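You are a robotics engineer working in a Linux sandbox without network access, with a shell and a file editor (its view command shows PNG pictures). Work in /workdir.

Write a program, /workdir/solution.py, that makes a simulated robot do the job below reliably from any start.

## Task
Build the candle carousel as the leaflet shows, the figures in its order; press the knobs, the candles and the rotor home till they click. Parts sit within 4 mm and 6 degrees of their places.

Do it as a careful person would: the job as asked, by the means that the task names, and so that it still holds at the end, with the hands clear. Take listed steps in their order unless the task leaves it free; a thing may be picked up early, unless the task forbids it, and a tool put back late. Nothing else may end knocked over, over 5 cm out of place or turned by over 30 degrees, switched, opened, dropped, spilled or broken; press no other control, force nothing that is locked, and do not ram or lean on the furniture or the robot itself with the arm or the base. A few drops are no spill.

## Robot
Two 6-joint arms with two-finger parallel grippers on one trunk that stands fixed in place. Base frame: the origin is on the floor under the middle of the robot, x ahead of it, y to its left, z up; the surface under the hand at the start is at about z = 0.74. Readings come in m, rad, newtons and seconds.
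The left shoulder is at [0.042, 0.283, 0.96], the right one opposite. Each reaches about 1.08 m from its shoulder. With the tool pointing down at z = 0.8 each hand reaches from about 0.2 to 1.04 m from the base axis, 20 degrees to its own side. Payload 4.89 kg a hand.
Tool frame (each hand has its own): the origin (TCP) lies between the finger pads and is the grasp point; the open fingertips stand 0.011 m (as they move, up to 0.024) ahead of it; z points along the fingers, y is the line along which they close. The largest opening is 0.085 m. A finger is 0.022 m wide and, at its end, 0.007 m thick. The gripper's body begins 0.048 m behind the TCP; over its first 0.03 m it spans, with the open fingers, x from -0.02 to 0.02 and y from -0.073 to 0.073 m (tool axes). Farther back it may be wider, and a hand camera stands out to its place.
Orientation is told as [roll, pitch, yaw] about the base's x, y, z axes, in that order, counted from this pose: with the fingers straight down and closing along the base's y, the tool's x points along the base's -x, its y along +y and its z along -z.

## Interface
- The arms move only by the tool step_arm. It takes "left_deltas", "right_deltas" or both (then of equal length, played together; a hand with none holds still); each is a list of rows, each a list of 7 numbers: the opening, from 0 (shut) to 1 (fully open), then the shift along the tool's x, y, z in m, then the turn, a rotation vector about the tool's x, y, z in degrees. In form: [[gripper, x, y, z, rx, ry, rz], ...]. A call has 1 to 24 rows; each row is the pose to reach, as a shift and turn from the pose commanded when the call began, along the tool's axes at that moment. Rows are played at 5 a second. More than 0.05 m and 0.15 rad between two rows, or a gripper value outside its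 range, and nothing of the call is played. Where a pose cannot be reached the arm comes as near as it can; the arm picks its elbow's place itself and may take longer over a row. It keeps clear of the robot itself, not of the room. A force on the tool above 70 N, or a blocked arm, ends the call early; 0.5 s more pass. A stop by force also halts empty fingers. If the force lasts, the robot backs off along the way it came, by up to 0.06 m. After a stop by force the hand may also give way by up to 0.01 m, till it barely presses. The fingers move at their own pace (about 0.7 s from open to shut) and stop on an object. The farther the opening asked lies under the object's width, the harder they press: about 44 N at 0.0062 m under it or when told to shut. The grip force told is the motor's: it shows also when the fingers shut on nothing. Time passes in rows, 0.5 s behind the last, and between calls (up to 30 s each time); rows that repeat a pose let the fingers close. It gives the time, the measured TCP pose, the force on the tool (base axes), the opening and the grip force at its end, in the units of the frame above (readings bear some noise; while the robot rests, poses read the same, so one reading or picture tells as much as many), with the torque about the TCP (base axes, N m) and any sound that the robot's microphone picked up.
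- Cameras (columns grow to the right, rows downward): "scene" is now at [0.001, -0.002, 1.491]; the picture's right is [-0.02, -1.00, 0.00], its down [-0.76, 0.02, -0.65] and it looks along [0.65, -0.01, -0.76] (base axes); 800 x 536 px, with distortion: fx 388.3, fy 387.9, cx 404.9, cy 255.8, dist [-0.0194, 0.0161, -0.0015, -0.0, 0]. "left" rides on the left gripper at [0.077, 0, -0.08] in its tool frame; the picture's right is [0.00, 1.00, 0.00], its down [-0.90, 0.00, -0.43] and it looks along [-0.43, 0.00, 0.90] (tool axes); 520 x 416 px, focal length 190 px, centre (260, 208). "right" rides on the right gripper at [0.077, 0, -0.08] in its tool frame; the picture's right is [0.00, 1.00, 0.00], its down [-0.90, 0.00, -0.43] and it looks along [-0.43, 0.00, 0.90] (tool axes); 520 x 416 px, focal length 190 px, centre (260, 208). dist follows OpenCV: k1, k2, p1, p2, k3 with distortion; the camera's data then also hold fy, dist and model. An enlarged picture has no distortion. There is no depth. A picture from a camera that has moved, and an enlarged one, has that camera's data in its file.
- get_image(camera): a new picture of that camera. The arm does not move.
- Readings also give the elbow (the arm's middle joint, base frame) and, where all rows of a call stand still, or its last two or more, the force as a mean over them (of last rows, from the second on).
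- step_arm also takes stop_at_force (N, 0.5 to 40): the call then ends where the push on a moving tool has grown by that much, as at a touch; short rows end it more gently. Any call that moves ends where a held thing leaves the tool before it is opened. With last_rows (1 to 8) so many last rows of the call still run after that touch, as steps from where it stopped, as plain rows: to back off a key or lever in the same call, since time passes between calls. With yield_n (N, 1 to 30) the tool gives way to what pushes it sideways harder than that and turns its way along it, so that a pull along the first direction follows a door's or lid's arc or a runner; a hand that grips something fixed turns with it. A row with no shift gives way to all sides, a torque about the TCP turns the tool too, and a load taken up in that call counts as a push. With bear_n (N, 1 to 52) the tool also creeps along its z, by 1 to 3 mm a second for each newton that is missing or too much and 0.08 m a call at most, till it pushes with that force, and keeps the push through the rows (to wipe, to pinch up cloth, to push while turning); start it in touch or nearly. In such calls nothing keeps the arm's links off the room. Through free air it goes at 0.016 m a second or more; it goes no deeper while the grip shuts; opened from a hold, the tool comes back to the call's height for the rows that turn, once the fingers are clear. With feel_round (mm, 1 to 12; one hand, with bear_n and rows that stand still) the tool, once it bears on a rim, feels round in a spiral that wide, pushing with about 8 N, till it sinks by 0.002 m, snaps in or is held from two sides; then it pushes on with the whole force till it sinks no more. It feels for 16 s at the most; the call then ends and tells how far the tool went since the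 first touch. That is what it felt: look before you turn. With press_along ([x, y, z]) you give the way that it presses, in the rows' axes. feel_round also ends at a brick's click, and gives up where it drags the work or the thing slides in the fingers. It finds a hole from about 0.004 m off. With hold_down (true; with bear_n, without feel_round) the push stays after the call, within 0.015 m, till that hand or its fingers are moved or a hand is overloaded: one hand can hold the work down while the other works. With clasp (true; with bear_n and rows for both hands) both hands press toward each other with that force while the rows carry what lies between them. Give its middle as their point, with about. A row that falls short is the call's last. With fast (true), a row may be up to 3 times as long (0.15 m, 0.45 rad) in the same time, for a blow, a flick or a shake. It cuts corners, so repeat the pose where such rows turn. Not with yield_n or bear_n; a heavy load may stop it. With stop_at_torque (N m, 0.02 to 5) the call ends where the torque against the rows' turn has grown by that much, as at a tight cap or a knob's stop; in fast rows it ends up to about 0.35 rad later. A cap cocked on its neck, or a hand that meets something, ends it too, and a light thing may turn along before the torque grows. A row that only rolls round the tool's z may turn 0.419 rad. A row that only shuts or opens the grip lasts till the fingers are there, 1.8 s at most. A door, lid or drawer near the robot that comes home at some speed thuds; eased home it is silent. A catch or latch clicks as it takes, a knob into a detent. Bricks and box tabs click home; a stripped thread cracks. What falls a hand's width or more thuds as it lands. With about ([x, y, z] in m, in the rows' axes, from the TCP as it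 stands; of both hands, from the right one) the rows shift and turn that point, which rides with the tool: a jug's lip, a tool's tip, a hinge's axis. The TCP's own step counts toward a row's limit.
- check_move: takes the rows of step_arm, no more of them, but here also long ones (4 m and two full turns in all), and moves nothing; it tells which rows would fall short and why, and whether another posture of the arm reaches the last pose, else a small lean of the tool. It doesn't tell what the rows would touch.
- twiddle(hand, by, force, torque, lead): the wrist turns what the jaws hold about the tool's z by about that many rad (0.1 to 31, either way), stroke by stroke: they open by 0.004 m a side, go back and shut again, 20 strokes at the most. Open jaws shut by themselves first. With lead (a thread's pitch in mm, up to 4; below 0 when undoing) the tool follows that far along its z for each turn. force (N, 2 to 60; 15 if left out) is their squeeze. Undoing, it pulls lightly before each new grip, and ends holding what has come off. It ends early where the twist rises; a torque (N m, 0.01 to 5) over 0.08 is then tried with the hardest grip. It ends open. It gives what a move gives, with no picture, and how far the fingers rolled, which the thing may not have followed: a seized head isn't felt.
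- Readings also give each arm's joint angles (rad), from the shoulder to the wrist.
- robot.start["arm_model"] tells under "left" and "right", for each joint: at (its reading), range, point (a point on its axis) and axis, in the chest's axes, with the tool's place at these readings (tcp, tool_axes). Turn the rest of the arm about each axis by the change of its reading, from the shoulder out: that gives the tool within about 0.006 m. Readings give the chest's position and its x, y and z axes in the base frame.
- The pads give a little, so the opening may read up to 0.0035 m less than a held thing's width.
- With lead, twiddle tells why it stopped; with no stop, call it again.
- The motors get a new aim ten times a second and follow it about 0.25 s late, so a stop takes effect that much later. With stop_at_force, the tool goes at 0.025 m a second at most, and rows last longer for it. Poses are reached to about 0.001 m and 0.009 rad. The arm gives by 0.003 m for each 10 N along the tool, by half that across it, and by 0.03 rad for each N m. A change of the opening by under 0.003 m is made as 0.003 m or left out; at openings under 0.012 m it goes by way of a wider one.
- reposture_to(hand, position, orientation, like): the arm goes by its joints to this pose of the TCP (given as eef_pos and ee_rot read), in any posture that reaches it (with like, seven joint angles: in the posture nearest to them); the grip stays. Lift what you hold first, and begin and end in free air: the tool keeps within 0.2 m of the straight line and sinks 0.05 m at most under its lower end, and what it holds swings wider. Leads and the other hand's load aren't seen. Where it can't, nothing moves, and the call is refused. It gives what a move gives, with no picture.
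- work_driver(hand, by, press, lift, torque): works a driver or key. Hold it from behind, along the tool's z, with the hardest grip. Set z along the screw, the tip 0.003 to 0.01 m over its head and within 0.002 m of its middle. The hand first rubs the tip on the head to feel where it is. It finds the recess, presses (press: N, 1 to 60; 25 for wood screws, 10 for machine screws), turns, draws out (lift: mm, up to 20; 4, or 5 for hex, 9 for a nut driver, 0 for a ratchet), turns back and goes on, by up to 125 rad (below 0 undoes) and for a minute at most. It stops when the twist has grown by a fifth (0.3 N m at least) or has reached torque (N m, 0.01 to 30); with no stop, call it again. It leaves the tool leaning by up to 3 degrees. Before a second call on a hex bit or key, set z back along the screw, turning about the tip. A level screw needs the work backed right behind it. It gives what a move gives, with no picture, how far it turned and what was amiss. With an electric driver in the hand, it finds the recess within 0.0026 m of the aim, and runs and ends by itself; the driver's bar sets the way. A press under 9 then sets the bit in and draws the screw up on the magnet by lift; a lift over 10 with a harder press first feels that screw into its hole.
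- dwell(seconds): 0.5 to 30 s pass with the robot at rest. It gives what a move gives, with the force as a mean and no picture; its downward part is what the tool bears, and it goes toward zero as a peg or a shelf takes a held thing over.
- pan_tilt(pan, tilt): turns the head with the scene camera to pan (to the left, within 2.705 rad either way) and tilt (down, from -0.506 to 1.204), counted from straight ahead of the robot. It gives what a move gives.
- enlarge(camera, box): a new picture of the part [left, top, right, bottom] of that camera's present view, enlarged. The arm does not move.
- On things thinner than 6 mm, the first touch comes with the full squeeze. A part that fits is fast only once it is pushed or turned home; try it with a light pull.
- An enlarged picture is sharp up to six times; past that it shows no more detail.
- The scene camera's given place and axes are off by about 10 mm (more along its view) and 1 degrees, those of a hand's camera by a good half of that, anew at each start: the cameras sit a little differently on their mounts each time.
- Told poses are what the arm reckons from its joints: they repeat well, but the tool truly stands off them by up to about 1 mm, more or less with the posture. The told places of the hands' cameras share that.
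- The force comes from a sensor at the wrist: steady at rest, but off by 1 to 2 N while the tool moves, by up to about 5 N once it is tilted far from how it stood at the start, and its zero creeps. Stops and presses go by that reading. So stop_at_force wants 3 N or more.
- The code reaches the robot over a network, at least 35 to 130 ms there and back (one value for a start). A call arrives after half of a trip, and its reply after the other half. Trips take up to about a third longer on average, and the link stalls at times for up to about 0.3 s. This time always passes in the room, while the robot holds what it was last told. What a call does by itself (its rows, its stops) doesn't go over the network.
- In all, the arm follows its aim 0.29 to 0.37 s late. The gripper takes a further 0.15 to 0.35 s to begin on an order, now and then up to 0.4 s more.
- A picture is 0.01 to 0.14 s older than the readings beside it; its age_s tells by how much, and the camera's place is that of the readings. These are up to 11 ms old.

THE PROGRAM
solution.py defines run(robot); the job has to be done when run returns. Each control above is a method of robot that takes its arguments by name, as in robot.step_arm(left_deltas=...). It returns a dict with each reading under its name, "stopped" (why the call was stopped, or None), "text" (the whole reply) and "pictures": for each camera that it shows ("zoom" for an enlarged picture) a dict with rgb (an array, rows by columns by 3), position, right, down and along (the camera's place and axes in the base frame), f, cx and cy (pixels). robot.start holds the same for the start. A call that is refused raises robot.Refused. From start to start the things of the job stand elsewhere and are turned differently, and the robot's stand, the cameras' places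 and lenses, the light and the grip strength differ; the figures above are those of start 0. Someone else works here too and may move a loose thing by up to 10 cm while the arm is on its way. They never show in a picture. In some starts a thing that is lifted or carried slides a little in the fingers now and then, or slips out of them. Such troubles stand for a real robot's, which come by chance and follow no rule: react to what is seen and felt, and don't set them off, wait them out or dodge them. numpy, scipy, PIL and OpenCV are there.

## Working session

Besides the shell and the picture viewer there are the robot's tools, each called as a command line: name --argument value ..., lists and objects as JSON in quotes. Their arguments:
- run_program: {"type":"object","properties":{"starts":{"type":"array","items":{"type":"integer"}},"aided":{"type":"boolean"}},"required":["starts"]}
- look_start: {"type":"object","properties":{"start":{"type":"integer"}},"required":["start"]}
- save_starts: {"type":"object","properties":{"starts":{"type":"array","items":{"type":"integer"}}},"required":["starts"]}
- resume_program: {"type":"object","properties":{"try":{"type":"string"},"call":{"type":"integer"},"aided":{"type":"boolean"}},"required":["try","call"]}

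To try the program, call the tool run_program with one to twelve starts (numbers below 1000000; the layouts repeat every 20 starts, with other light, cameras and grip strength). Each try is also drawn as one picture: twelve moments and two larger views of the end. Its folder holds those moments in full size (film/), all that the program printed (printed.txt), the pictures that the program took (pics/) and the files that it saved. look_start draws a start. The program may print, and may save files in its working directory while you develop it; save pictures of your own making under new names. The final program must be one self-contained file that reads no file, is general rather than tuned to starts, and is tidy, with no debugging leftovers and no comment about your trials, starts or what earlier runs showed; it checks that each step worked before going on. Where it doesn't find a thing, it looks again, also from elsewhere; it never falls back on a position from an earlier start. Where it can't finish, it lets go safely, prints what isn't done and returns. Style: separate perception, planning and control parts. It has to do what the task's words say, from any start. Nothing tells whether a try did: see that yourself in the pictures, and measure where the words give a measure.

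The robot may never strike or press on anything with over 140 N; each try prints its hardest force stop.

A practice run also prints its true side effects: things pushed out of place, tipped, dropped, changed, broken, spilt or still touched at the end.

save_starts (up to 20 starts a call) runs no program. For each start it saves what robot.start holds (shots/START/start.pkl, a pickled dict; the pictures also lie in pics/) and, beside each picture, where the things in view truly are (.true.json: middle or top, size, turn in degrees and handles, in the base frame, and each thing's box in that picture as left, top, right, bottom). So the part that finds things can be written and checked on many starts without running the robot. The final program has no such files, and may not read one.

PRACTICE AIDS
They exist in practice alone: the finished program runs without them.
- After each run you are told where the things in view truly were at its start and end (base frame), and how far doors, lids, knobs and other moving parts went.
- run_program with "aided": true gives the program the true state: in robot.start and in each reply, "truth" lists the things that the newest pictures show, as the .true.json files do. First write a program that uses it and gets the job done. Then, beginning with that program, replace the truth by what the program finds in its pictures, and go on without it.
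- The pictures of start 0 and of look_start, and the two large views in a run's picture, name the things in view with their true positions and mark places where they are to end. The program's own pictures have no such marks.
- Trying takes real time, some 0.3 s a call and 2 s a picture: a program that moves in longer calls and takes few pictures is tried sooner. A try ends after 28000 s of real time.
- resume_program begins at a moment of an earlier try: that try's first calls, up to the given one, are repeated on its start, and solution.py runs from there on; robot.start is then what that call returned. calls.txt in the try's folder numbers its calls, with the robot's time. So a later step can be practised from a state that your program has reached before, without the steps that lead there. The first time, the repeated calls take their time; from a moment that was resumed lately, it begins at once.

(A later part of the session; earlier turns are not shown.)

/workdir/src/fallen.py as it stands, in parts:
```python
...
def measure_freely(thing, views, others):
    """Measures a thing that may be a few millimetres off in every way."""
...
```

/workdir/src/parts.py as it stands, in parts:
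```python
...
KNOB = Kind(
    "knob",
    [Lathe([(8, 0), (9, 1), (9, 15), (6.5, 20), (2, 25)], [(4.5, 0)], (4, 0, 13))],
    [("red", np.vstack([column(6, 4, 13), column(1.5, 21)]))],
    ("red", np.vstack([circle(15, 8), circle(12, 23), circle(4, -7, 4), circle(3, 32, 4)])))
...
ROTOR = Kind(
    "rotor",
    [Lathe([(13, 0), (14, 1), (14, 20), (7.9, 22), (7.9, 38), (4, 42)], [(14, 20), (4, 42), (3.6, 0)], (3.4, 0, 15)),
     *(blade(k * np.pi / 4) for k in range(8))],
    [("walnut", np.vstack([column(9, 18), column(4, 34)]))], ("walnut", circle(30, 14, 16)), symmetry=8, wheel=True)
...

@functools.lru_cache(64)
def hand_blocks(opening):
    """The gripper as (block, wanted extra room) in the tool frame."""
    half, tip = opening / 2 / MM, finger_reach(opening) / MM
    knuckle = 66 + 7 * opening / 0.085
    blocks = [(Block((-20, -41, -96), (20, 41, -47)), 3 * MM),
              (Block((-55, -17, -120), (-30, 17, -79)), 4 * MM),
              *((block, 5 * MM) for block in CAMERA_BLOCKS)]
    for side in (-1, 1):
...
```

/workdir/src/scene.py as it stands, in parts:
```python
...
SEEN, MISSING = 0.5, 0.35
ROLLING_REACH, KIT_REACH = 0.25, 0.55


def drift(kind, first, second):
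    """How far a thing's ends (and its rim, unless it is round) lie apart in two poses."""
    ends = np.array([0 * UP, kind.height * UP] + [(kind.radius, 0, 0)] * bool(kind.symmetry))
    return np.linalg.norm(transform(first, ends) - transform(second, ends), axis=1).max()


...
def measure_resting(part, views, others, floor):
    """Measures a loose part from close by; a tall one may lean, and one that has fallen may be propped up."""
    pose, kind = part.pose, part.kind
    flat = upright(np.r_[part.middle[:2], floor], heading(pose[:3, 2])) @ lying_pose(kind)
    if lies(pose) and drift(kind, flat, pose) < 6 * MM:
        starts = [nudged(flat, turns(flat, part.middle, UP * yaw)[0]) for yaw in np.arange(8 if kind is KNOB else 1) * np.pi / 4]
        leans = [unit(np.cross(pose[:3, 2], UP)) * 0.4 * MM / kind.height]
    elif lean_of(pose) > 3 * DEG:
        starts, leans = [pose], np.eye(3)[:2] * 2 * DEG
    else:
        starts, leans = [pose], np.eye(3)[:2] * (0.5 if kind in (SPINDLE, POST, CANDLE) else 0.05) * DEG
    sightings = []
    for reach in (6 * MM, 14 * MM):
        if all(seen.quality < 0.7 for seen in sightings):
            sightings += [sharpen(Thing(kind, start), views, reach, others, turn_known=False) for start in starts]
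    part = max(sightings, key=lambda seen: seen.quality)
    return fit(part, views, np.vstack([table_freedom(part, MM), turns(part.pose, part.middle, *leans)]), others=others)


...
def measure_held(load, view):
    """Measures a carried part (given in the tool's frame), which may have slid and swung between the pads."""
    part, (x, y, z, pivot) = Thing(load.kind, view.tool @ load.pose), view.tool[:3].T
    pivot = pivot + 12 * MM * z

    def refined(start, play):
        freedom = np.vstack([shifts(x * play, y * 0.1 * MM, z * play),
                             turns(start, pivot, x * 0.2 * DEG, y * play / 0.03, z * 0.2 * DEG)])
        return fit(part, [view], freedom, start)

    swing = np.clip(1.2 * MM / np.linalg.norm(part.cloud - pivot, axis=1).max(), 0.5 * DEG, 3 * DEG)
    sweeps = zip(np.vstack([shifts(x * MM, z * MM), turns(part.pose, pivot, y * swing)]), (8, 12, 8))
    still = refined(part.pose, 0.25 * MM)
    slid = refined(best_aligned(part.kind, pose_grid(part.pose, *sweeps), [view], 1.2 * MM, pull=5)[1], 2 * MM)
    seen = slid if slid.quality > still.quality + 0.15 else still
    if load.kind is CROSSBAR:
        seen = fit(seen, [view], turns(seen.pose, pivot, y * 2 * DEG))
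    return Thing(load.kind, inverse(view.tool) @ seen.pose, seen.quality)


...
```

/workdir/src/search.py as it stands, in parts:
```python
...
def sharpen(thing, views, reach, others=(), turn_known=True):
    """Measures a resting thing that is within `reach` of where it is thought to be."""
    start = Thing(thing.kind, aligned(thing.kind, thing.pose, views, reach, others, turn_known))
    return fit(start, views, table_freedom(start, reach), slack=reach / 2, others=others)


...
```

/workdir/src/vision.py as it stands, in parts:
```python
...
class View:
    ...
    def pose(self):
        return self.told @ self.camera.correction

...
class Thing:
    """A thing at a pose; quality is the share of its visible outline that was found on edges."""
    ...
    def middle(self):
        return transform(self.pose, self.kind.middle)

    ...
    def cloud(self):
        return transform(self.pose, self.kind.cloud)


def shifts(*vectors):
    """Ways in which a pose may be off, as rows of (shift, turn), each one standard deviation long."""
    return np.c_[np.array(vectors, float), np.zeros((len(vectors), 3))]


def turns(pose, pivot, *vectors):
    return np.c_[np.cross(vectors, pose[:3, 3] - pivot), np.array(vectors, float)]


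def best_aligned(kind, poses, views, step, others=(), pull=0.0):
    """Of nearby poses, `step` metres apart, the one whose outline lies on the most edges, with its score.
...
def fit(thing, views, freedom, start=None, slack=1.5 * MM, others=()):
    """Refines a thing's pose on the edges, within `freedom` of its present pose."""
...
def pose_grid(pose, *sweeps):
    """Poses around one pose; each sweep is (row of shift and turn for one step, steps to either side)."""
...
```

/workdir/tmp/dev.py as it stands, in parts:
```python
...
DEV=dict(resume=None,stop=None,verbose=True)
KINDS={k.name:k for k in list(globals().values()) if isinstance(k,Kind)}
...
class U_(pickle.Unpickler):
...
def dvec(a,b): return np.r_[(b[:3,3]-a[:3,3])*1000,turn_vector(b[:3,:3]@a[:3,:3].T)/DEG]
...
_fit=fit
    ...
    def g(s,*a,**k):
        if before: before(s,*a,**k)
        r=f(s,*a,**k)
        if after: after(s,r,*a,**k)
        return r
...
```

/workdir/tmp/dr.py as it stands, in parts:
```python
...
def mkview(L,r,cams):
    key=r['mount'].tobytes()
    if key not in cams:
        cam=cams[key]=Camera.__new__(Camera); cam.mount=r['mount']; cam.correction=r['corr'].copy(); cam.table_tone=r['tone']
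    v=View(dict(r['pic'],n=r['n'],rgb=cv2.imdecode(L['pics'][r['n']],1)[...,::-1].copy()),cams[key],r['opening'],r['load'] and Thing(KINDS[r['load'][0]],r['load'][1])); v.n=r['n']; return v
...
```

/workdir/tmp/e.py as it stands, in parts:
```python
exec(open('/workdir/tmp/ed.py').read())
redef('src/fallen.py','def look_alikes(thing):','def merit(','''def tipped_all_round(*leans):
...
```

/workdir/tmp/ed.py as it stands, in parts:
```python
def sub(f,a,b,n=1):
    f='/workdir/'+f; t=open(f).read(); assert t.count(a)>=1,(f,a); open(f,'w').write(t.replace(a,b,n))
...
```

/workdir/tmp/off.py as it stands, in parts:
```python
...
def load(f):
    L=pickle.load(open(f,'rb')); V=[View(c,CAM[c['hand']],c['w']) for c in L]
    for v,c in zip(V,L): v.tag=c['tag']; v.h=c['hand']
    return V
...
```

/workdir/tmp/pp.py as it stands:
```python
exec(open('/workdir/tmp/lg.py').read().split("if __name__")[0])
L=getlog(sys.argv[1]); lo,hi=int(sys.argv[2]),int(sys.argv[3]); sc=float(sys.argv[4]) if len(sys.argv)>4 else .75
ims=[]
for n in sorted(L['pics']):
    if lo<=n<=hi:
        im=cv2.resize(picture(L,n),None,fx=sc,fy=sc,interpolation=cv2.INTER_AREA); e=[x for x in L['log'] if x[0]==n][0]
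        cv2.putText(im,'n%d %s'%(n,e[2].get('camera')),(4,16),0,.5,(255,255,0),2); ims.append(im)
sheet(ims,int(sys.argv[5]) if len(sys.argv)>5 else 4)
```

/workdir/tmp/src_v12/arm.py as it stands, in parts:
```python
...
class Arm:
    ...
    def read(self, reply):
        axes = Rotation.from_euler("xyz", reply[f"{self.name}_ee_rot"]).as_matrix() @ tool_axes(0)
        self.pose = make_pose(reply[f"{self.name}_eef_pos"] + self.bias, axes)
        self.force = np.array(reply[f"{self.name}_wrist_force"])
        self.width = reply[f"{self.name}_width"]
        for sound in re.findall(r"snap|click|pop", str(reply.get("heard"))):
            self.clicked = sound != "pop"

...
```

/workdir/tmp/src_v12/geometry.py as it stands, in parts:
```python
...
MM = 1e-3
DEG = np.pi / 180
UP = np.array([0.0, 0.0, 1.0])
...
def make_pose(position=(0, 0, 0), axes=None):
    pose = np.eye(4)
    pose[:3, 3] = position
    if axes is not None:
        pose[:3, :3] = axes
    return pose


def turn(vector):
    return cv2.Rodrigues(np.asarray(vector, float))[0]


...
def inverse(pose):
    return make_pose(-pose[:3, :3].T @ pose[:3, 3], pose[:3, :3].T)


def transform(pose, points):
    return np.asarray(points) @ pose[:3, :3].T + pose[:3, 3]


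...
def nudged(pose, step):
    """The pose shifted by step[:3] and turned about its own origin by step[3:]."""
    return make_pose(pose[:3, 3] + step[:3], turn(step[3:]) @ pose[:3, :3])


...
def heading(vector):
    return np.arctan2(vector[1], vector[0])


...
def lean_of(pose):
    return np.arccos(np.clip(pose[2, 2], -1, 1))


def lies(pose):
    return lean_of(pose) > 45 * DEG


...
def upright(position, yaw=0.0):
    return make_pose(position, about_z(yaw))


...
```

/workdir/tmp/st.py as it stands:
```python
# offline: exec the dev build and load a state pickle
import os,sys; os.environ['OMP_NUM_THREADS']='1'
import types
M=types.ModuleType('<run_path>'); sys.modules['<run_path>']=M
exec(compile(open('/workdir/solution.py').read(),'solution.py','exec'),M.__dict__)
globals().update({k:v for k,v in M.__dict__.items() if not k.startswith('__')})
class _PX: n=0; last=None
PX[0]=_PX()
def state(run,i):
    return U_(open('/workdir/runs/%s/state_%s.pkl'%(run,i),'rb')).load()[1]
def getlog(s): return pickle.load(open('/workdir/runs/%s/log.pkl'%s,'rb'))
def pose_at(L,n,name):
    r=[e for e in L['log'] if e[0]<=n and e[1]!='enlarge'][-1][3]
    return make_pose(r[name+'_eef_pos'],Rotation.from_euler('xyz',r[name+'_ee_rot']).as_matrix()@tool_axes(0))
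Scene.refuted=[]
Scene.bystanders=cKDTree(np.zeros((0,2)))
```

```bash
cd /workdir && cat tmp/e3.py; for s in 76 78 81; do echo == $s; awk '/plan rotor/{f=1} f{print}' runs/044_start$s/full.txt | grep -v "measure_freely\|sharpen\|seated \(post\|knob\|candle\)" | cut -c1-170 | head -48; done
```

```text
exec(open('/workdir/tmp/dr.py').read())
import glob
for d in sorted(glob.glob('/workdir/runs/0[34]*')):
    run=d.split('/')[-1]
    if int(run[:3])<int(sys.argv[1]) or not os.path.exists(d+'/full.txt') or 'is built' not in open(d+'/full.txt').read(): continue
    L=getlog(run); F=L['fits']
    last=lambda k:[f for f in F if f['kind']==k][-1]
    try: B=last('base')['pose']; r=last('rotor')['pose']; s=last('spindle')['pose']; c=last('crossbar')['pose']; t=last('turntable')['pose']
    except IndexError: continue
    fr=unit(B[:3,3]*(-1,-1,0)); A=np.array([fr,np.cross(UP,fr)])
    o=lambda T,h:(A@(transform(T,UP*h*MM)-B[:3,3])*1000).round(1)
    R=o(r,21); print(run,'rotor',R,'|%.1f|'%np.linalg.norm(R),'lean %.1f'%(lean_of(r)/DEG),'foot',o(s,0),'sp127',o(s,127),'bar',o(c,5),'tt',o(t,3),'lean %.1f'%(lean_of(t)/DEG))
    del L
== 76
[711]  plan rotor right pick -104/-0/0 place -94/1/1 cost 0.3 
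[716]   fit#289 measure_resting rotor q0.94 [-0. -0. -0. -0.  0.  0.]
[719]   fit#290 take rotor q0.95 [ 0.1  0.3  0.2  0.  -0.   0. ]
[719]   fit#291 take rotor q0.94 [0.  0.1 0.  0.  0.  0. ]
[721]   fit#292 measure_gripped rotor q0.96 [0.1 0.5 0.2 0.  0.  0. ]
[728]   fit#294 measure_seated spindle q0.94 [-0.  -0.   0.  -0.7 -0.5  0. ]
[730]   fit#295 refined rotor q0.93 [ 0.   0.1  0.   0.  -0.1 -0. ]
[730]   fit#296 refined rotor q0.94 [ 0.   0.1  0.   0.  -0.1 -0. ]
[735]   sink True F [-0.1  1.2  0.4] part [ -2.    2.5 194.6]
[736]   play 2 6 True F [-0.4  1.1  0.7] w15.6 err [-0.3  0.3  0.1] part [ -2.    2.7 189. ]
[737]   play 7 6 False F [-0.4  1.1  2.3] w15.6 err [-0.4  0.2 -0. ] part [ -2.1   2.5 187.5]
[741]   ! heard: snap
[752]   fit#298 measure_seated spindle q0.81 [ 0.1  0.1 -0.  -0.8  0.3 -0. ]
[752]   fit#299 measure_seated rotor q0.92 [-0.3  1.3  0.1 -1.7 -0.2  1.5]
[752]   home rotor [ 0.6  1.1  0.2 -0.5  0.6 45. ]
[752]  built rotor [0.6 1.1 0. ] lean 1.6
[761]   fit#301 measure_seated spindle q0.93 [-0.3 -0.   0.  -0.9  0.7 -0. ]
[761]   fit#302 measure_seated turntable q0.90 [-0.   0.  -0.  -0.2  0.4  0. ]
[761]   fit#305 measure_seated crossbar q0.84 [-0.4  1.1 -0.1  1.4 -0.6  0.1]
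[761]   fit#312 measure_seated rotor q0.90 [ 0.4  0.3 -0.  -0.  -0.4  0.1]
The carousel is built.
END t=1046 open []
== 78
[827]  plan rotor left pick -14/-0/0 place -0/-1/-1 cost 0.3 
[832]   fit#310 measure_resting rotor q0.97 [-0.  0.  0.  0. -0.  0.]
[835]   fit#311 take rotor q0.95 [ 0.2 -0.1 -0.2 -0.  -0.   0. ]
[835]   fit#312 take rotor q0.96 [ 0.1 -0.  -0.1 -0.  -0.   0. ]
[837]   fit#313 measure_gripped rotor q0.96 [-0.   0.1 -0.2 -0.  -0.   0.1]
[844]   fit#315 measure_seated spindle q0.89 [ 0.7  0.3  0.  -0.4  0.9  0. ]
[846]   fit#316 refined rotor q0.93 [-0. -0. -0. -0.  0. -0.]
[846]   fit#317 refined rotor q0.93 [-0. -0. -0. -0.  0. -0.]
[850]   sink True F [-0.5 -0.7 -0.7] part [  1.6  -3.1 195.9]
[851]   play 3 6 True F [-0.4 -0.8 -0.5] w15.8 err [0.5 0.1 0.1] part [  1.3  -3.4 189. ]
[852]   play 7 6 False F [-0.9 -0.6  0.3] w15.8 err [ 0.9 -0.1 -0. ] part [  1.1  -3.7 187.2]
[855]   ! heard: snap
[866]   fit#319 measure_seated spindle q0.82 [-0.   0.1 -0.   0.5 -0.4  0. ]
[866]   fit#320 measure_seated rotor q0.27 [-0.2  1.   1.9  0.1  0.   0.1]
Trouble: the rotor is not home.
[875]   fit#322 measure_seated spindle q0.85 [ 0.4 -0.   0.   0.3  1.6  0. ]
[875]   fit#323 measure_seated turntable q0.92 [ 0.8 -0.  -0.   0.7 -2.   0. ]
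[875]   fit#326 measure_seated crossbar q0.85 [ 1.1 -0.4 -0.  -0.9 -0.7  0.1]
[875]   fit#333 measure_seated rotor q0.91 [-2.1  0.   0.8 -0.8  1.  -1.1]
[875]   home rotor [  0.1   1.1   0.8  -0.4  -0.6 -89.8]
[875]  recovered; loose:  []
[885]   fit#335 measure_seated spindle q0.96 [ 0.3  0.3  0.   0.4  1.5 -0. ]
[885]   fit#336 measure_seated turntable q0.93 [ 0.1 -0.3  0.   0.   0.3  0. ]
[885]   fit#339 measure_seated crossbar q0.93 [-0.1 -0.2 -0.  -0.1  0.  -0. ]
[885]   fit#346 measure_seated rotor q0.88 [-0.5 -0.2  0.1  0.1  0.3 -0.1]
The carousel is built.
END t=1216 open []
== 81
[974]  plan rotor left pick 11/-0/0 place 32/0/1 cost 0.3 
[979]   fit#430 measure_resting rotor q0.95 [ 0.  0. -0. -0. -0. -0.]
[982]   fit#431 take rotor q0.95 [-0.1  0.1  0.5  0.   0.   0. ]
[982]   fit#432 take rotor q0.95 [-0.   0.   0.2 -0.  -0.  -0. ]
[984]   fit#433 measure_gripped rotor q0.96 [ 1.2  0.3  0.1  0.1 -0.1 -0. ]
[991]   fit#435 measure_seated spindle q0.75 [-0.3 -0.1  0.   1.3 -0.1 -0. ]
[993]   fit#436 refined rotor q0.91 [0. 0. 0. 0. 0. 0.]
[993]   fit#437 refined rotor q0.91 [ 0.  0.  0. -0.  0.  0.]
[999]   sink False F [0.1 0.3 7.2] part [ -3.4   1.8 197.1]
[1006]   sink False F [-0.2  0.1  6.6] part [ -3.3   2.5 197.2]
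[1013]   sink False F [ 0.4 -0.2  6.4] part [ -4.9   3.  197.2]
[1020]   sink False F [ 0.5 -0.1  6.7] part [ -3.8   3.1 197.2]
[1027]   sink False F [0.2 0.4 7. ] part [ -3.2   2.4 197.2]
[1036]   sink False F [0.4 0.2 8.3] part [ -2.6   3.3 197.1]
[1045]   sink False F [0.2 0.2 6.7] part [ -2.6   1.7 197.2]
[1052]   sink False F [0.  0.1 6.2] part [ -5.7   1.3 197.2]
[1059]   sink False F [0.3 0.2 6.6] part [ -5.1   1.7 197.2]
[1066]   sink False F [0.2 0.1 6.7] part [ -2.4   2.3 197.2]
[1073]   sink False F [0.5 0.1 6.8] part [ -4.    3.9 197.2]
[1080]   sink True F [ 0.3  0.5 -0.1] part [ -3.3   0.5 194.8]
[1081]   play 2 6 True F [ 0.3  0.4 -0.6] w16.0 err [-0.   0.2  0.2] part [ -3.4   0.3 189.1]
[1082]   play 7 6 False F [0.4 0.6 1. ] w16.0 err [-0.1 -0.1 -0. ] part [ -3.5   0.5 186.5]
[1088]   ! heard: snap
[1099]   fit#439 measure_seated spindle q0.00 [ 0.   0.  -0.  -0.9  0.2 -0. ]
Trouble: the spindle is not where it was put.
[1108]   fit#441 measure_seated turntable q0.76 [-0.5  0.   0.  -0.7 -0.4 -0.1]
[1108]   fit#444 measure_seated crossbar q0.81 [ 0.2 -0.1 -0.1 -0.1 -1.7 -0. ]
[1108]   fit#451 measure_seated rotor q0.91 [-1.  -2.6  0.3  1.5 -0.1  2.3]
[1108]   home rotor [  0.4   1.7   0.3  -0.8   0.  -90.1]
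[1108]  recovered; loose:  []
[1117]   fit#453 measure_seated turntable q0.85 [-0.1  0.1  0.   0.2 -0.3 -0.1]
[1117]   fit#456 measure_seated crossbar q0.88 [ 0.2  0.1 -0.1  0.5 -1.1  0. ]
[1117]   fit#463 measure_seated rotor q0.90 [0.  0.  0.  0.1 0.  0. ]
The carousel is built.
END t=1539 open []
```

```bash
cd /workdir && cat > tmp/f2.py <<'E'
exec(open('/workdir/tmp/dr.py').read())
import glob
for run in sys.argv[1:]:
    L=getlog(run); F=L['fits']; T={e[0]:e[3].get('t') for e in L['log']}
    print('==',run); B=None; on=False
    for f in F:
        if f['kind']=='base' and f['q']>.6: B=f['pose']
        if f['who']!='measure_seated' or f['q']<.6: continue
        o=lambda h:(transform(inverse(B),transform(f['pose'],UP*h*MM))*1000)[:2].round(1)
        t=max(v for k,v in T.items() if k<=f['n'] and v)
        if f['kind']=='crossbar': on=True; print(' t%4.0f bar'%t,o(5),'q%.2f'%f['q'],len(f['views']))
        elif on and f['kind']=='spindle': print(' t%4.0f     spindle foot'%t,o(0),'bar level',o(127),'rotor level',o(184),'q%.2f'%f['q'],len(f['views']))
        elif on and f['kind']=='rotor': print(' t%4.0f         rotor'%t,o(21),'q%.2f'%f['q'],len(f['views']))
    del L
E
python tmp/f2.py 044_start76 044_start77 044_start78 044_start79 044_start80 044_start81 043_start72
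```

```text
== 044_start76
 t 642 bar [0.3 0.6] q0.92 4
 t 991     spindle foot [-0.2  0.1] bar level [-1.4  1.7] rotor level [-2.   2.4] q0.94 4
 t1019     spindle foot [-0.1  0.2] bar level [0.4 2.1] rotor level [0.6 3. ] q0.81 4
 t1019         rotor [1.3 4.3] q0.92 4
 t1038     spindle foot [-0.4  0.1] bar level [0.9 2.1] rotor level [1.6 3. ] q0.93 4
 t1038 bar [-0.3  1.5] q0.84 4
 t1038         rotor [1.6 4.1] q0.90 4
== 044_start77
 t 634 bar [-0.2  0.6] q0.97 4
 t 969     spindle foot [ 0.4 -0. ] bar level [ 1.1 -1.1] rotor level [ 1.4 -1.5] q0.96 4
 t 992         rotor [ 1.4 -2.2] q0.93 4
 t1014     spindle foot [0.2 0.2] bar level [ 0.3 -0.4] rotor level [ 0.4 -0.7] q0.98 4
 t1014 bar [-0.4  0.2] q0.91 4
 t1014         rotor [ 1.1 -2. ] q0.91 4
== 044_start78
 t 769 bar [ 0.  -0.4] q0.92 4
 t1140     spindle foot [-0.1 -0.2] bar level [ 0.9 -2.2] rotor level [ 1.3 -3.1] q0.89 4
 t1166     spindle foot [-0.3  0.5] bar level [-1.4  1.5] rotor level [-1.9  1.9] q0.82 4
 t1185     spindle foot [-0.4  0.1] bar level [-0.9 -3.5] rotor level [-1.2 -5.2] q0.85 4
 t1185 bar [-0.3 -1.4] q0.85 4
 t1185         rotor [-1.1 -3.8] q0.91 4
 t1209     spindle foot [-0.   0.2] bar level [-0.9 -3.1] rotor level [-1.2 -4.6] q0.96 4
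 t1209 bar [-0.5 -1.4] q0.93 4
 t1209         rotor [-1.3 -3.9] q0.88 4
== 044_start79
 t 776 bar [-0.5 -0.3] q0.86 4
 t1108     spindle foot [-0.3 -0.4] bar level [-1.5  0.9] rotor level [-2.   1.5] q0.90 4
 t1137         rotor [-1.8 -0.5] q0.85 4
 t1159     spindle foot [-0.  -0.2] bar level [-1.5 -0.1] rotor level [-2.2  0. ] q0.98 4
 t1159 bar [-0.5 -0.2] q0.80 4
 t1159         rotor [-2.  -0.6] q0.82 4
== 044_start80
 t 786 bar [ 0.5 -0.4] q0.82 4
 t1116     spindle foot [-0.4 -0.2] bar level [-1.2  0.7] rotor level [-1.6  1.1] q0.95 4
 t1144     spindle foot [ 0.2 -0.1] bar level [-2.1  1.2] rotor level [-3.2  1.8] q0.82 4
 t1144         rotor [-2.9  0.9] q0.89 4
 t1166         rotor [-2.6  0.8] q0.86 4
 t1190     spindle foot [-0.1  0.5] bar level [-1.5  0. ] rotor level [-2.2 -0.2] q0.84 4
 t1190 bar [-0.5 -0.4] q0.75 4
 t1190         rotor [-2.5  1.1] q0.85 4
== 044_start81
 t 866 bar [-0.9 -0.6] q0.91 4
 t1030     spindle foot [-0.2  0.6] bar level [-1.9  1. ] rotor level [-2.7  1.2] q0.87 3
 t1030 bar [-0.7 -0.1] q0.74 3
 t1391     spindle foot [-0.2 -0. ] bar level [-2.5  1.8] rotor level [-3.5  2.6] q0.75 4
 t1509 bar [-0.8 -0. ] q0.81 4
 t1509         rotor [0.3 1.5] q0.91 4
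 t1531 bar [-0.9 -0.1] q0.88 4
 t1531         rotor [0.3 1.5] q0.90 4
== 043_start72
 t 795 bar [-0.   0.1] q0.86 4
 t1015     spindle foot [0.2 0.3] bar level [1.5 1.4] rotor level [2.1 2. ] q0.87 4
 t1015 bar [0.2 0.3] q0.81 4
 t1104     spindle foot [-0.1  0.1] bar level [1.5 1.6] rotor level [2.2 2.3] q0.87 4
 t1104 bar [0.4 0.2] q0.81 4
 t1273     spindle foot [0.3 0.3] bar level [1.3 1.6] rotor level [1.7 2.2] q0.92 4
 t1296     spindle foot [ 0.4 -0.2] bar level [1.4 1.8] rotor level [1.8 2.7] q0.91 4
 t1296 bar [0.2 0.2] q0.90 4
 t1302     spindle foot [0.5 0.1] bar level [1.8 1.5] rotor level [2.3 2.1] q0.90 4
 t1326         rotor [2.7 2.8] q0.88 4
 t1350     spindle foot [0.1 0.5] bar level [1.8 0.9] rotor level [2.5 1.1] q0.85 4
 t1350 bar [0.7 0.9] q0.81 4
 t1350         rotor [2.8 3.2] q0.84 4
```

```bash
cd /workdir && cat > tmp/f3.py <<'E'
exec(open('/workdir/tmp/dr.py').read())
L=getlog('044_start75'); F=L['fits']; f=F[453]; cams={}
v=mkview(L,f['views'][0],cams); T=v.tool
for ax,name in ((2,'z'),):
    for a in range(-24,25,4):
        p=nudged(f['prior'],turns(f['prior'],T[:3,3],T[:3,ax]*a*DEG)[0])
        r=_fit(Thing(ROTOR,p),[v],np.vstack([shifts(*np.eye(3)*2*MM),turns(p,T[:3,3],*np.eye(3)*3*DEG)]),slack=3*MM) if False else M._fit(Thing(ROTOR,p),[v],np.vstack([shifts(*np.eye(3)*2*MM),turns(p,T[:3,3],*np.eye(3)*3*DEG)]),slack=3*MM)
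        print(a,'q%.2f'%r.quality,dvec(inverse(T)@f['prior'],inverse(T)@r.pose))
del L
L=getlog('044_start82'); F=L['fits']
for i in (422,470,487,509,526,598,669,686,710):
    f=F[i]; vs=[mkview(L,r,cams) for r in f['views']]; others=[Thing(KINDS[k],p) for k,p in f['others']]
    DEV['verbose']=False
    r=measure_freely(Thing(KNOB,f['pose']),vs,others)
    print(i,f['n'],'flat q%.2f'%f['q'],'free q%.2f lean %.0f'%(r.quality,lean_of(r.pose)/DEG),(r.middle*1000).round(1),'yaw %.0f'%(heading(r.pose[:3,2])/DEG),'low %.1f'%(r.cloud[:,2].min()*1000))
E
python tmp/f3.py; python tmp/pp.py 044_start82 783 790 0.5 4; cp tmp/a.png tmp/b.png; python tmp/pp.py 044_start82 878 886 0.5 4; cp tmp/a.png tmp/c.png;  python tmp/pp.py 044_start82 950 953 0.5 4; python - <<'E'
import cv2,numpy as np
ims=[cv2.imread('/workdir/tmp/%s.png'%k) for k in 'bca']; w=max(i.shape[1] for i in ims)
cv2.imwrite('/workdir/tmp/a.png',np.vstack([np.pad(i,((0,0),(0,w-i.shape[1]),(0,0))) for i in ims]))
E
```

```text
-24 q0.24 [  0.5   0.5  -1.   -0.2  -0.3 -23.1]
-20 q0.30 [  1.1  -0.3   0.   -0.8   0.2 -19.9]
-16 q0.26 [  1.4  -0.6  -0.5   0.6   2.8 -15.9]
-12 q0.27 [  0.7   0.3  -1.5   0.1   0.2 -12.4]
-8 q0.93 [ 0.1  0.  -1.  -0.1 -0.1 -4.2]
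-4 q0.92 [ 0.1  0.  -0.9 -0.  -0.  -4.2]
0 q0.90 [ 0.1 -0.  -0.9 -0.1 -0.  -4.1]
4 q0.23 [ 0.5 -0.6  0.1  0.7  1.7  3.6]
8 q0.25 [-0.  -0.3 -0.7  0.5 -0.1  9.1]
12 q0.30 [-0.7 -0.4 -1.1  0.6 -1.2 11.4]
16 q0.27 [ 0.2 -0.4 -0.4  0.8  0.7 16.9]
20 q0.22 [ 0.4  0.6 -1.3 -0.4 -0.1 19.7]
24 q0.28 [ 1.1 -0.3 -0.1 -0.9  1.3 24.5]
422 787 flat q0.79 free q0.90 lean 86 [ 588.4 -396.2  751.4] yaw 3 low 741.8
470 859 flat q0.77 free q0.80 lean 94 [ 651.5 -362.1  747.5] yaw 8 low 738.6
487 863 flat q0.65 free q0.75 lean 98 [ 651.7 -361.7  748.6] yaw 9 low 739.4
509 881 flat q0.50 free q0.34 lean 109 [ 639.2 -304.3  753.9] yaw 173 low 744.8
526 885 flat q0.41 free q0.54 lean 58 [ 637.5 -301.5  748.4] yaw -149 low 735.0
598 953 flat q0.00 free q0.00 lean 81 [ 639.  -329.9  750.5] yaw -153 low 740.1
669 1023 flat q0.59 free q0.79 lean 99 [ 640.8 -300.7  748.1] yaw 54 low 738.9
686 1027 flat q0.55 free q0.52 lean 89 [ 639.5 -301.4  750.4] yaw 57 low 741.3
710 1068 flat q0.81 free q0.93 lean 89 [ 659.5 -179.   750.1] yaw 14 low 741.0
```

View /workdir/tmp/a.png

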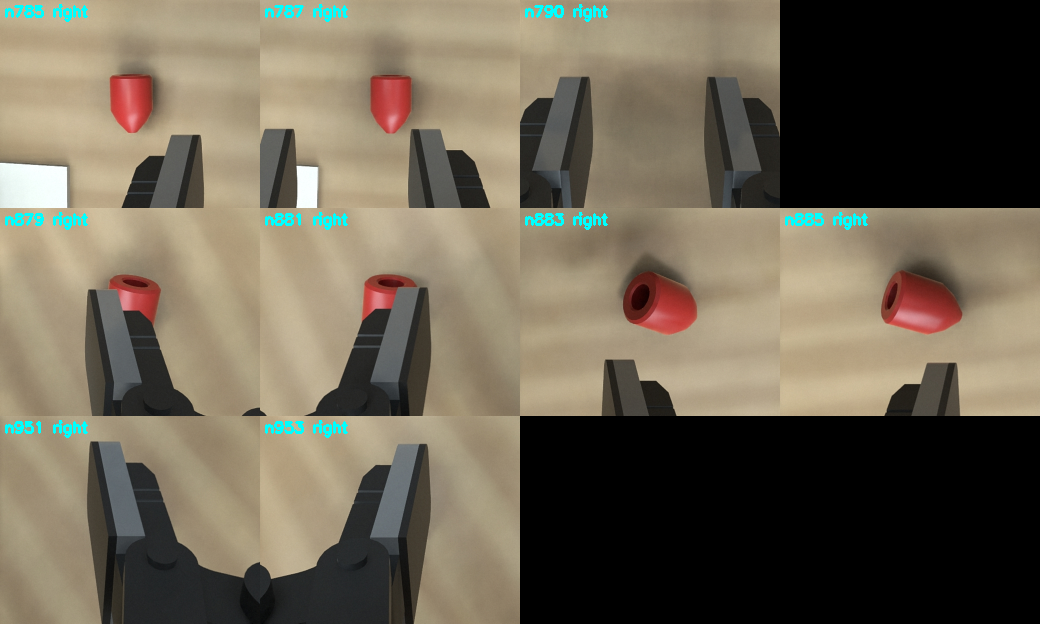

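```bash
cd /workdir && cp -r src tmp/src_v13 && cat tmp/ed.py && cat > tmp/edit1.py <<'E'
exec(open('/workdir/tmp/ed.py').read())
# knob's second resting pose
sub('search','''@functools.lru_cache
def lying_pose(kind):
    """How a round part lies on its side: its top toward x, its middle over the origin."""
    weight = np.average(kind.cloud[:, 2], weights=np.hypot(*kind.cloud[:, :2].T)) * UP
    choices = [turn([0, angle * DEG, 0]) for angle in np.arange(80, 110, 0.25)]
    axes = max(choices, key=lambda axes: ((kind.cloud - weight) @ axes[2]).min())
    return make_pose(-(axes @ kind.middle) * (1, 1, 0) - UP * (kind.cloud @ axes[2]).min(), axes)
''','''def leaning_pose(kind, lean):
    """A round part that leans so far on the table: its top toward x, its middle over the origin."""
    axes = turn([0, lean, 0])
    return make_pose(-(axes @ kind.middle) * (1, 1, 0) - UP * (kind.cloud @ axes[2]).min(), axes)


@functools.lru_cache
def lying_pose(kind):
    """How a round part lies on its side."""
    weight = np.average(kind.cloud[:, 2], weights=np.hypot(*kind.cloud[:, :2].T)) * UP
    choices = [leaning_pose(kind, lean * DEG) for lean in np.arange(80, 110, 0.25)]
    return min(choices, key=lambda pose: transform(pose, weight)[2])
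''')
sub('scene','''    flat = upright(np.r_[part.middle[:2], floor], heading(pose[:3, 2])) @ lying_pose(kind)
    if lies(pose) and drift(kind, flat, pose) < 6 * MM:
        starts = [nudged(flat, turns(flat, part.middle, UP * yaw)[0]) for yaw in np.arange(8 if kind is KNOB else 1) * np.pi / 4]
''','''    place = upright(np.r_[part.middle[:2], floor], heading(pose[:3, 2]))
    rests = [lying_pose(kind)] + [leaning_pose(KNOB, KNOB_ON_SHOULDER)] * (kind is KNOB)
    if lies(pose) and min(drift(kind, place @ rest, pose) for rest in rests) < 6 * MM:
        yaws = np.arange(8 if kind is KNOB else 1) * np.pi / 4
        starts = [place @ upright((0, 0, 0), yaw) @ rest for rest in rests for yaw in yaws]
''')
sub('scene','''ROLLING_REACH, KIT_REACH = 0.25, 0.55
''','''ROLLING_REACH, KIT_REACH = 0.25, 0.55
KNOB_ON_SHOULDER = 111 * DEG
''')
# wheels may spin between the pads
sub('scene','''                             turns(start, pivot, x * 0.2 * DEG, y * play / 0.03, z * 0.2 * DEG)])
        return fit(part, [view], freedom, start)

    swing = np.clip(1.2 * MM / np.linalg.norm(part.cloud - pivot, axis=1).max(), 0.5 * DEG, 3 * DEG)
    sweeps = zip(np.vstack([shifts(x * MM, z * MM), turns(part.pose, pivot, y * swing)]), (8, 12, 8))
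    still = refined(part.pose, 0.25 * MM)
    slid = refined(best_aligned(part.kind, pose_grid(part.pose, *sweeps), [view], 1.2 * MM, pull=5)[1], 2 * MM)
''','''                             turns(start, pivot, x * 0.2 * DEG, y * play / 0.03, z * 0.2 * DEG),
                             turns(start, part.middle, start[:3, 2] * part.kind.wheel * play / 0.02)])
        return fit(part, [view], freedom, start)

    swing = np.clip(1.2 * MM / np.linalg.norm(part.cloud - pivot, axis=1).max(), 0.5 * DEG, 3 * DEG)
    ways, start = np.vstack([shifts(x * MM, z * MM), turns(part.pose, pivot, y * swing)]), part.pose
    if part.kind.wheel:
        sweeps = zip([*2 * ways, np.r_[0, 0, 0, start[:3, 2] * 1.5 * DEG]], (1, 5, 3, 15))
        start = best_aligned(part.kind, pose_grid(start, *sweeps), [view], 2 * MM, pull=5)[1]
    start = best_aligned(part.kind, pose_grid(start, *zip(ways, (8, 12, 8))), [view], 1.2 * MM, pull=5)[1]
    still, slid = refined(part.pose, 0.25 * MM), refined(start, 2 * MM)
''')
sub('scene','which may have slid and swung between the pads."""','which may have slid, swung and spun between the pads."""')
E
python tmp/edit1.py && ./mk "DEV['keys']=('Trouble','Error','NOT','END','TOP','WANTED','Not done'); DEV['maxrec']=14" && cat > tmp/f4.py <<'E'
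exec(open('/workdir/tmp/dr.py').read())
DEV['verbose']=False
for run in sys.argv[1:]:
    L=getlog(run); F=L['fits']; cams={}
    for i,f in enumerate(F):
        if f['who']=='measure_resting' and f['kind']=='knob':
            vs=[mkview(L,r,cams) for r in f['views']]; others=[Thing(KINDS[k],p) for k,p in f['others']]
            floor=[g for g in F[:i] if g['kind']=='base'][-1]['pose'][2,3]
            t=time.time(); r=measure_resting(Thing(KNOB,f['pose']),vs,others,floor)
            place=upright(np.r_[r.middle[:2],floor],heading(r.pose[:3,2]))
            qs=[sharpen(Thing(KNOB,place@p),vs,6*MM,others).quality for p in (lying_pose(KNOB),leaning_pose(KNOB,111*DEG))]
            print(run,f['n'],'was q%.2f'%f['q'],'now q%.2f lean %.0f'%(r.quality,lean_of(r.pose)/DEG),(r.middle*1000).round(1),'yaw %.0f'%(heading(r.pose[:3,2])/DEG),'flat/shoulder %.2f %.2f'%tuple(qs),'%.1fs'%(time.time()-t))
        if f['who']=='refined' and f['kind'] in('rotor','turntable') and F[i-1]['who']!='refined':
            v=mkview(L,f['views'][0],cams); load=Thing(KINDS[f['kind']],inverse(v.tool)@f['prior'])
            t=time.time(); r=measure_held(load,v)
            print(run,f['n'],f['kind'],'was q%.2f %.2f'%(f['q'],F[i+1]['q']),'now q%.2f'%r.quality,dvec(load.pose,r.pose),'%.1fs'%(time.time()-t))
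    del L
E
python tmp/f4.py 044_start75 044_start82 044_start76 044_start77 044_start78 044_start79 044_start80 044_start81
```

```text
def sub(f,a,b,n=1):
    f='/workdir/'+f; t=open(f).read(); assert t.count(a)>=1,(f,a); open(f,'w').write(t.replace(a,b,n))
def redef(f,start,end,new):
    """replace from the line starting with `start` up to (not including) `end` (None: EOF)"""
    f='/workdir/'+f; t=open(f).read(); i=t.index(start); j=t.index(end,i+1) if end else len(t); open(f,'w').write(t[:i]+new+t[j:])Traceback (most recent call last):
  File "/workdir/tmp/edit1.py", line 3, in <module>
    sub('search','''@functools.lru_cache
    ~~~^^^^^^^^^^^^^^^^^^^^^^^^^^^^^^^^^
    def lying_pose(kind):
    ^^^^^^^^^^^^^^^^^^^^^
    ...<16 lines>...
        return min(choices, key=lambda pose: transform(pose, weight)[2])
        ^^^^^^^^^^^^^^^^^^^^^^^^^^^^^^^^^^^^^^^^^^^^^^^^^^^^^^^^^^^^^^^^
    ''')
    ^^^^
  File "<string>", line 2, in sub
FileNotFoundError: [Errno 2] No such file or directory: '/workdir/search'
python3.13: can't open file '/workdir/tmp/f4.py': [Errno 2] No such file or directory
```

```bash
cd /workdir && cat > tmp/ed.py <<'E'
def _path(f): return '/workdir/'+(f if '.' in f else 'src/%s.py'%f)
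def sub(f,a,b,n=1):
    f=_path(f); t=open(f).read(); assert t.count(a)>=1,(f,a); open(f,'w').write(t.replace(a,b,n))
def redef(f,start,end,new):
    """replace from the line starting with `start` up to (not including) `end` (None: EOF)"""
    f=_path(f); t=open(f).read(); i=t.index(start); j=t.index(end,i+1) if end else len(t); open(f,'w').write(t[:i]+new+t[j:])
E
cat > tmp/f4.py <<'E'
exec(open('/workdir/tmp/dr.py').read())
DEV['verbose']=False
for run in sys.argv[1:]:
    L=getlog(run); F=L['fits']; cams={}
    for i,f in enumerate(F):
        if f['who']=='measure_resting' and f['kind']=='knob':
            vs=[mkview(L,r,cams) for r in f['views']]; others=[Thing(KINDS[k],p) for k,p in f['others']]
            floor=[g for g in F[:i] if g['kind']=='base'][-1]['pose'][2,3]
            t=time.time(); r=measure_resting(Thing(KNOB,f['pose']),vs,others,floor)
            place=upright(np.r_[r.middle[:2],floor],heading(r.pose[:3,2]))
            qs=[sharpen(Thing(KNOB,place@p),vs,6*MM,others).quality for p in (lying_pose(KNOB),leaning_pose(KNOB,111*DEG))]
            print(run,f['n'],'was q%.2f'%f['q'],'now q%.2f lean %.0f'%(r.quality,lean_of(r.pose)/DEG),(r.middle*1000).round(1),'yaw %.0f'%(heading(r.pose[:3,2])/DEG),'flat/shoulder %.2f %.2f'%tuple(qs),'%.1fs'%(time.time()-t))
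        if f['who']=='refined' and f['kind'] in('rotor','turntable') and F[i-1]['who']!='refined':
            v=mkview(L,f['views'][0],cams); load=Thing(KINDS[f['kind']],inverse(v.tool)@f['prior'])
            t=time.time(); r=measure_held(load,v)
            print(run,f['n'],f['kind'],'was q%.2f %.2f'%(f['q'],F[i+1]['q']),'now q%.2f'%r.quality,dvec(load.pose,r.pose),'%.1fs'%(time.time()-t))
    del L
E
python tmp/edit1.py && ./mk "DEV['keys']=('Trouble','Error','NOT','END','TOP','WANTED','Not done'); DEV['maxrec']=14" && python tmp/f4.py 044_start75 044_start82 044_start76 044_start77 044_start78 044_start79 044_start80 044_start81
```

```text
3146 lines
044_start75 310 turntable was q0.92 0.92 now q0.92 [ 0.  0. -0.  0.  0.  0.] 0.7s
044_start75 638 was q0.97 now q0.97 lean 90 [ 425.5 -104.6  748.5] yaw -136 flat/shoulder 0.96 0.57 0.8s
044_start75 707 was q0.86 now q0.93 lean 111 [ 361.3 -103.   748. ] yaw 108 flat/shoulder 0.82 0.92 0.4s
044_start75 711 was q0.61 now q0.82 lean 111 [ 361.3 -102.9  748.1] yaw 109 flat/shoulder 0.53 0.81 0.5s
044_start75 783 was q0.89 now q0.88 lean 90 [530.9 -71.6 748.2] yaw -153 flat/shoulder 0.86 0.50 0.7s
044_start75 1002 rotor was q0.25 0.29 now q0.92 [ 0.1  0.  -0.9 -0.  -0.  -4.2] 0.7s
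044_start75 1012 rotor was q0.17 0.25 now q0.91 [ 0.1  0.1 -0.8 -0.1  0.  -4.2] 0.7s
044_start82 156 turntable was q0.70 0.70 now q0.88 [ 0.  -0.1 -0.  -0.9  0.  -1.4] 0.7s
044_start82 675 was q0.85 now q0.85 lean 90 [718.3  13.2 750.4] yaw -87 flat/shoulder 0.85 0.59 0.7s
044_start82 748 was q0.83 now q0.82 lean 90 [718.2  16.  748.5] yaw -93 flat/shoulder 0.82 0.43 0.8s
044_start82 787 was q0.79 now q0.79 lean 89 [ 588.7 -396.5  749.9] yaw 2 flat/shoulder 0.76 0.46 0.6s
044_start82 859 was q0.77 now q0.79 lean 111 [ 651.9 -361.4  749.1] yaw 3 flat/shoulder 0.73 0.81 0.6s
044_start82 863 was q0.65 now q0.83 lean 111 [ 652.  -361.1  750.1] yaw 3 flat/shoulder 0.66 0.82 0.7s
044_start82 881 was q0.50 now q0.89 lean 111 [ 640.9 -299.4  749. ] yaw 52 flat/shoulder 0.66 0.83 0.5s
044_start82 885 was q0.41 now q0.91 lean 111 [ 640.8 -299.2  749.7] yaw 52 flat/shoulder 0.56 0.91 0.8s
044_start82 953 was q0.00 now q0.00 lean 90 [ 633.6 -310.   749.7] yaw -11 flat/shoulder 0.00 0.00 0.9s
044_start82 1023 was q0.59 now q0.95 lean 110 [ 640.9 -300.5  747.9] yaw 52 flat/shoulder 0.56 0.94 0.8s
044_start82 1027 was q0.55 now q0.87 lean 111 [ 640.9 -300.1  748.2] yaw 52 flat/shoulder 0.48 0.86 0.8s
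044_start82 1068 was q0.81 now q0.82 lean 90 [ 659.6 -179.   749.1] yaw 14 flat/shoulder 0.82 0.49 0.6s
044_start76 153 turntable was q0.82 0.81 now q0.82 [ 0.  -0.   0.  -0.   0.2 -0.1] 0.6s
044_start76 475 was q0.90 now q0.89 lean 90 [ 498.3 -293.7  749.4] yaw -114 flat/shoulder 0.90 0.47 0.7s
044_start76 516 was q0.96 now q0.96 lean 90 [482.9 -78.5 749.4] yaw -33 flat/shoulder 0.95 0.53 0.8s
044_start76 730 rotor was q0.93 0.94 now q0.94 [ 0.1  0.  -0.  -0.   0.   0.1] 0.7s
044_start77 151 turntable was q0.67 0.68 now q0.93 [-0.3  0.1  0.3 -4.5 -0.1 -5.1] 0.6s
044_start77 474 was q0.91 now q0.91 lean 90 [ 624.  -242.9  747.9] yaw 158 flat/shoulder 0.90 0.57 0.7s
044_start77 516 was q0.84 now q0.84 lean 90 [532.7   3.1 749.3] yaw -34 flat/shoulder 0.83 0.53 0.7s
044_start77 737 rotor was q0.94 0.95 now q0.94 [ 0.2  0.  -0.1 -0.1  0.1 -0.1] 0.7s
044_start78 234 turntable was q0.63 0.62 now q0.90 [-0.1 -0.1  0.  -2.1  0.2 -3.3] 0.7s
044_start78 563 was q0.89 now q0.90 lean 89 [461.9  33.8 749.1] yaw -142 flat/shoulder 0.85 0.46 0.6s
044_start78 603 was q0.93 now q0.92 lean 90 [ 433.8 -246.3  749.6] yaw -174 flat/shoulder 0.91 0.57 0.7s
044_start78 846 rotor was q0.93 0.93 now q0.93 [ 0. -0.  0.  0.  0.  0.] 0.7s
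044_start79 149 turntable was q0.64 0.65 now q0.90 [-0.4 -0.1  0.3 -2.5 -0.1 -3.9] 0.6s
044_start79 565 was q0.83 now q0.83 lean 90 [ 592.7 -253.4  749.2] yaw 45 flat/shoulder 0.82 0.52 0.7s
044_start79 606 was q0.86 now q0.87 lean 90 [ 418.  -253.8  749.3] yaw -10 flat/shoulder 0.84 0.55 0.6s
044_start79 825 rotor was q0.84 0.83 now q0.84 [ 0. -0. -0.  0. -0. -0.] 0.7s
044_start80 147 turntable was q0.71 0.72 now q0.93 [-0.3  0.   0.1  1.9 -0.   2.9] 0.6s
044_start80 573 was q0.82 now q0.83 lean 90 [415.3 -74.8 748.7] yaw 167 flat/shoulder 0.82 0.46 0.7s
044_start80 613 was q0.96 now q0.96 lean 89 [ 434.3 -269.   749.7] yaw -85 flat/shoulder 0.95 0.41 0.5s
044_start80 836 rotor was q0.85 0.85 now q0.85 [-0.  -0.1 -0.   0.1 -0.  -0. ] 0.7s
044_start81 150 turntable was q0.37 0.67 now q0.87 [ 0.7  0.1  0.3  4.  -1.8  5.9] 0.7s
044_start81 620 was q0.91 now q0.91 lean 90 [ 866.7 -203.   748.6] yaw 77 flat/shoulder 0.88 0.46 0.8s
044_start81 641 was q0.91 now q0.90 lean 90 [682.5  78.7 747.5] yaw 79 flat/shoulder 0.90 0.51 0.7s
044_start81 685 was q0.83 now q0.82 lean 90 [ 774.8 -165.7  749.8] yaw 6 flat/shoulder 0.80 0.45 0.7s
044_start81 745 was q0.83 now q0.84 lean 90 [ 771.4 -159.7  749.1] yaw -3 flat/shoulder 0.82 0.48 0.8s
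044_start81 749 was q0.76 now q0.76 lean 90 [ 771.1 -159.7  749.3] yaw -3 flat/shoulder 0.74 0.54 0.8s
044_start81 767 was q0.87 now q0.88 lean 90 [679.6  79.8 748.7] yaw -0 flat/shoulder 0.86 0.53 0.6s
044_start81 993 rotor was q0.91 0.91 now q0.91 [-0.   0.  -0.  -0.   0.  -0.1] 0.6s
```

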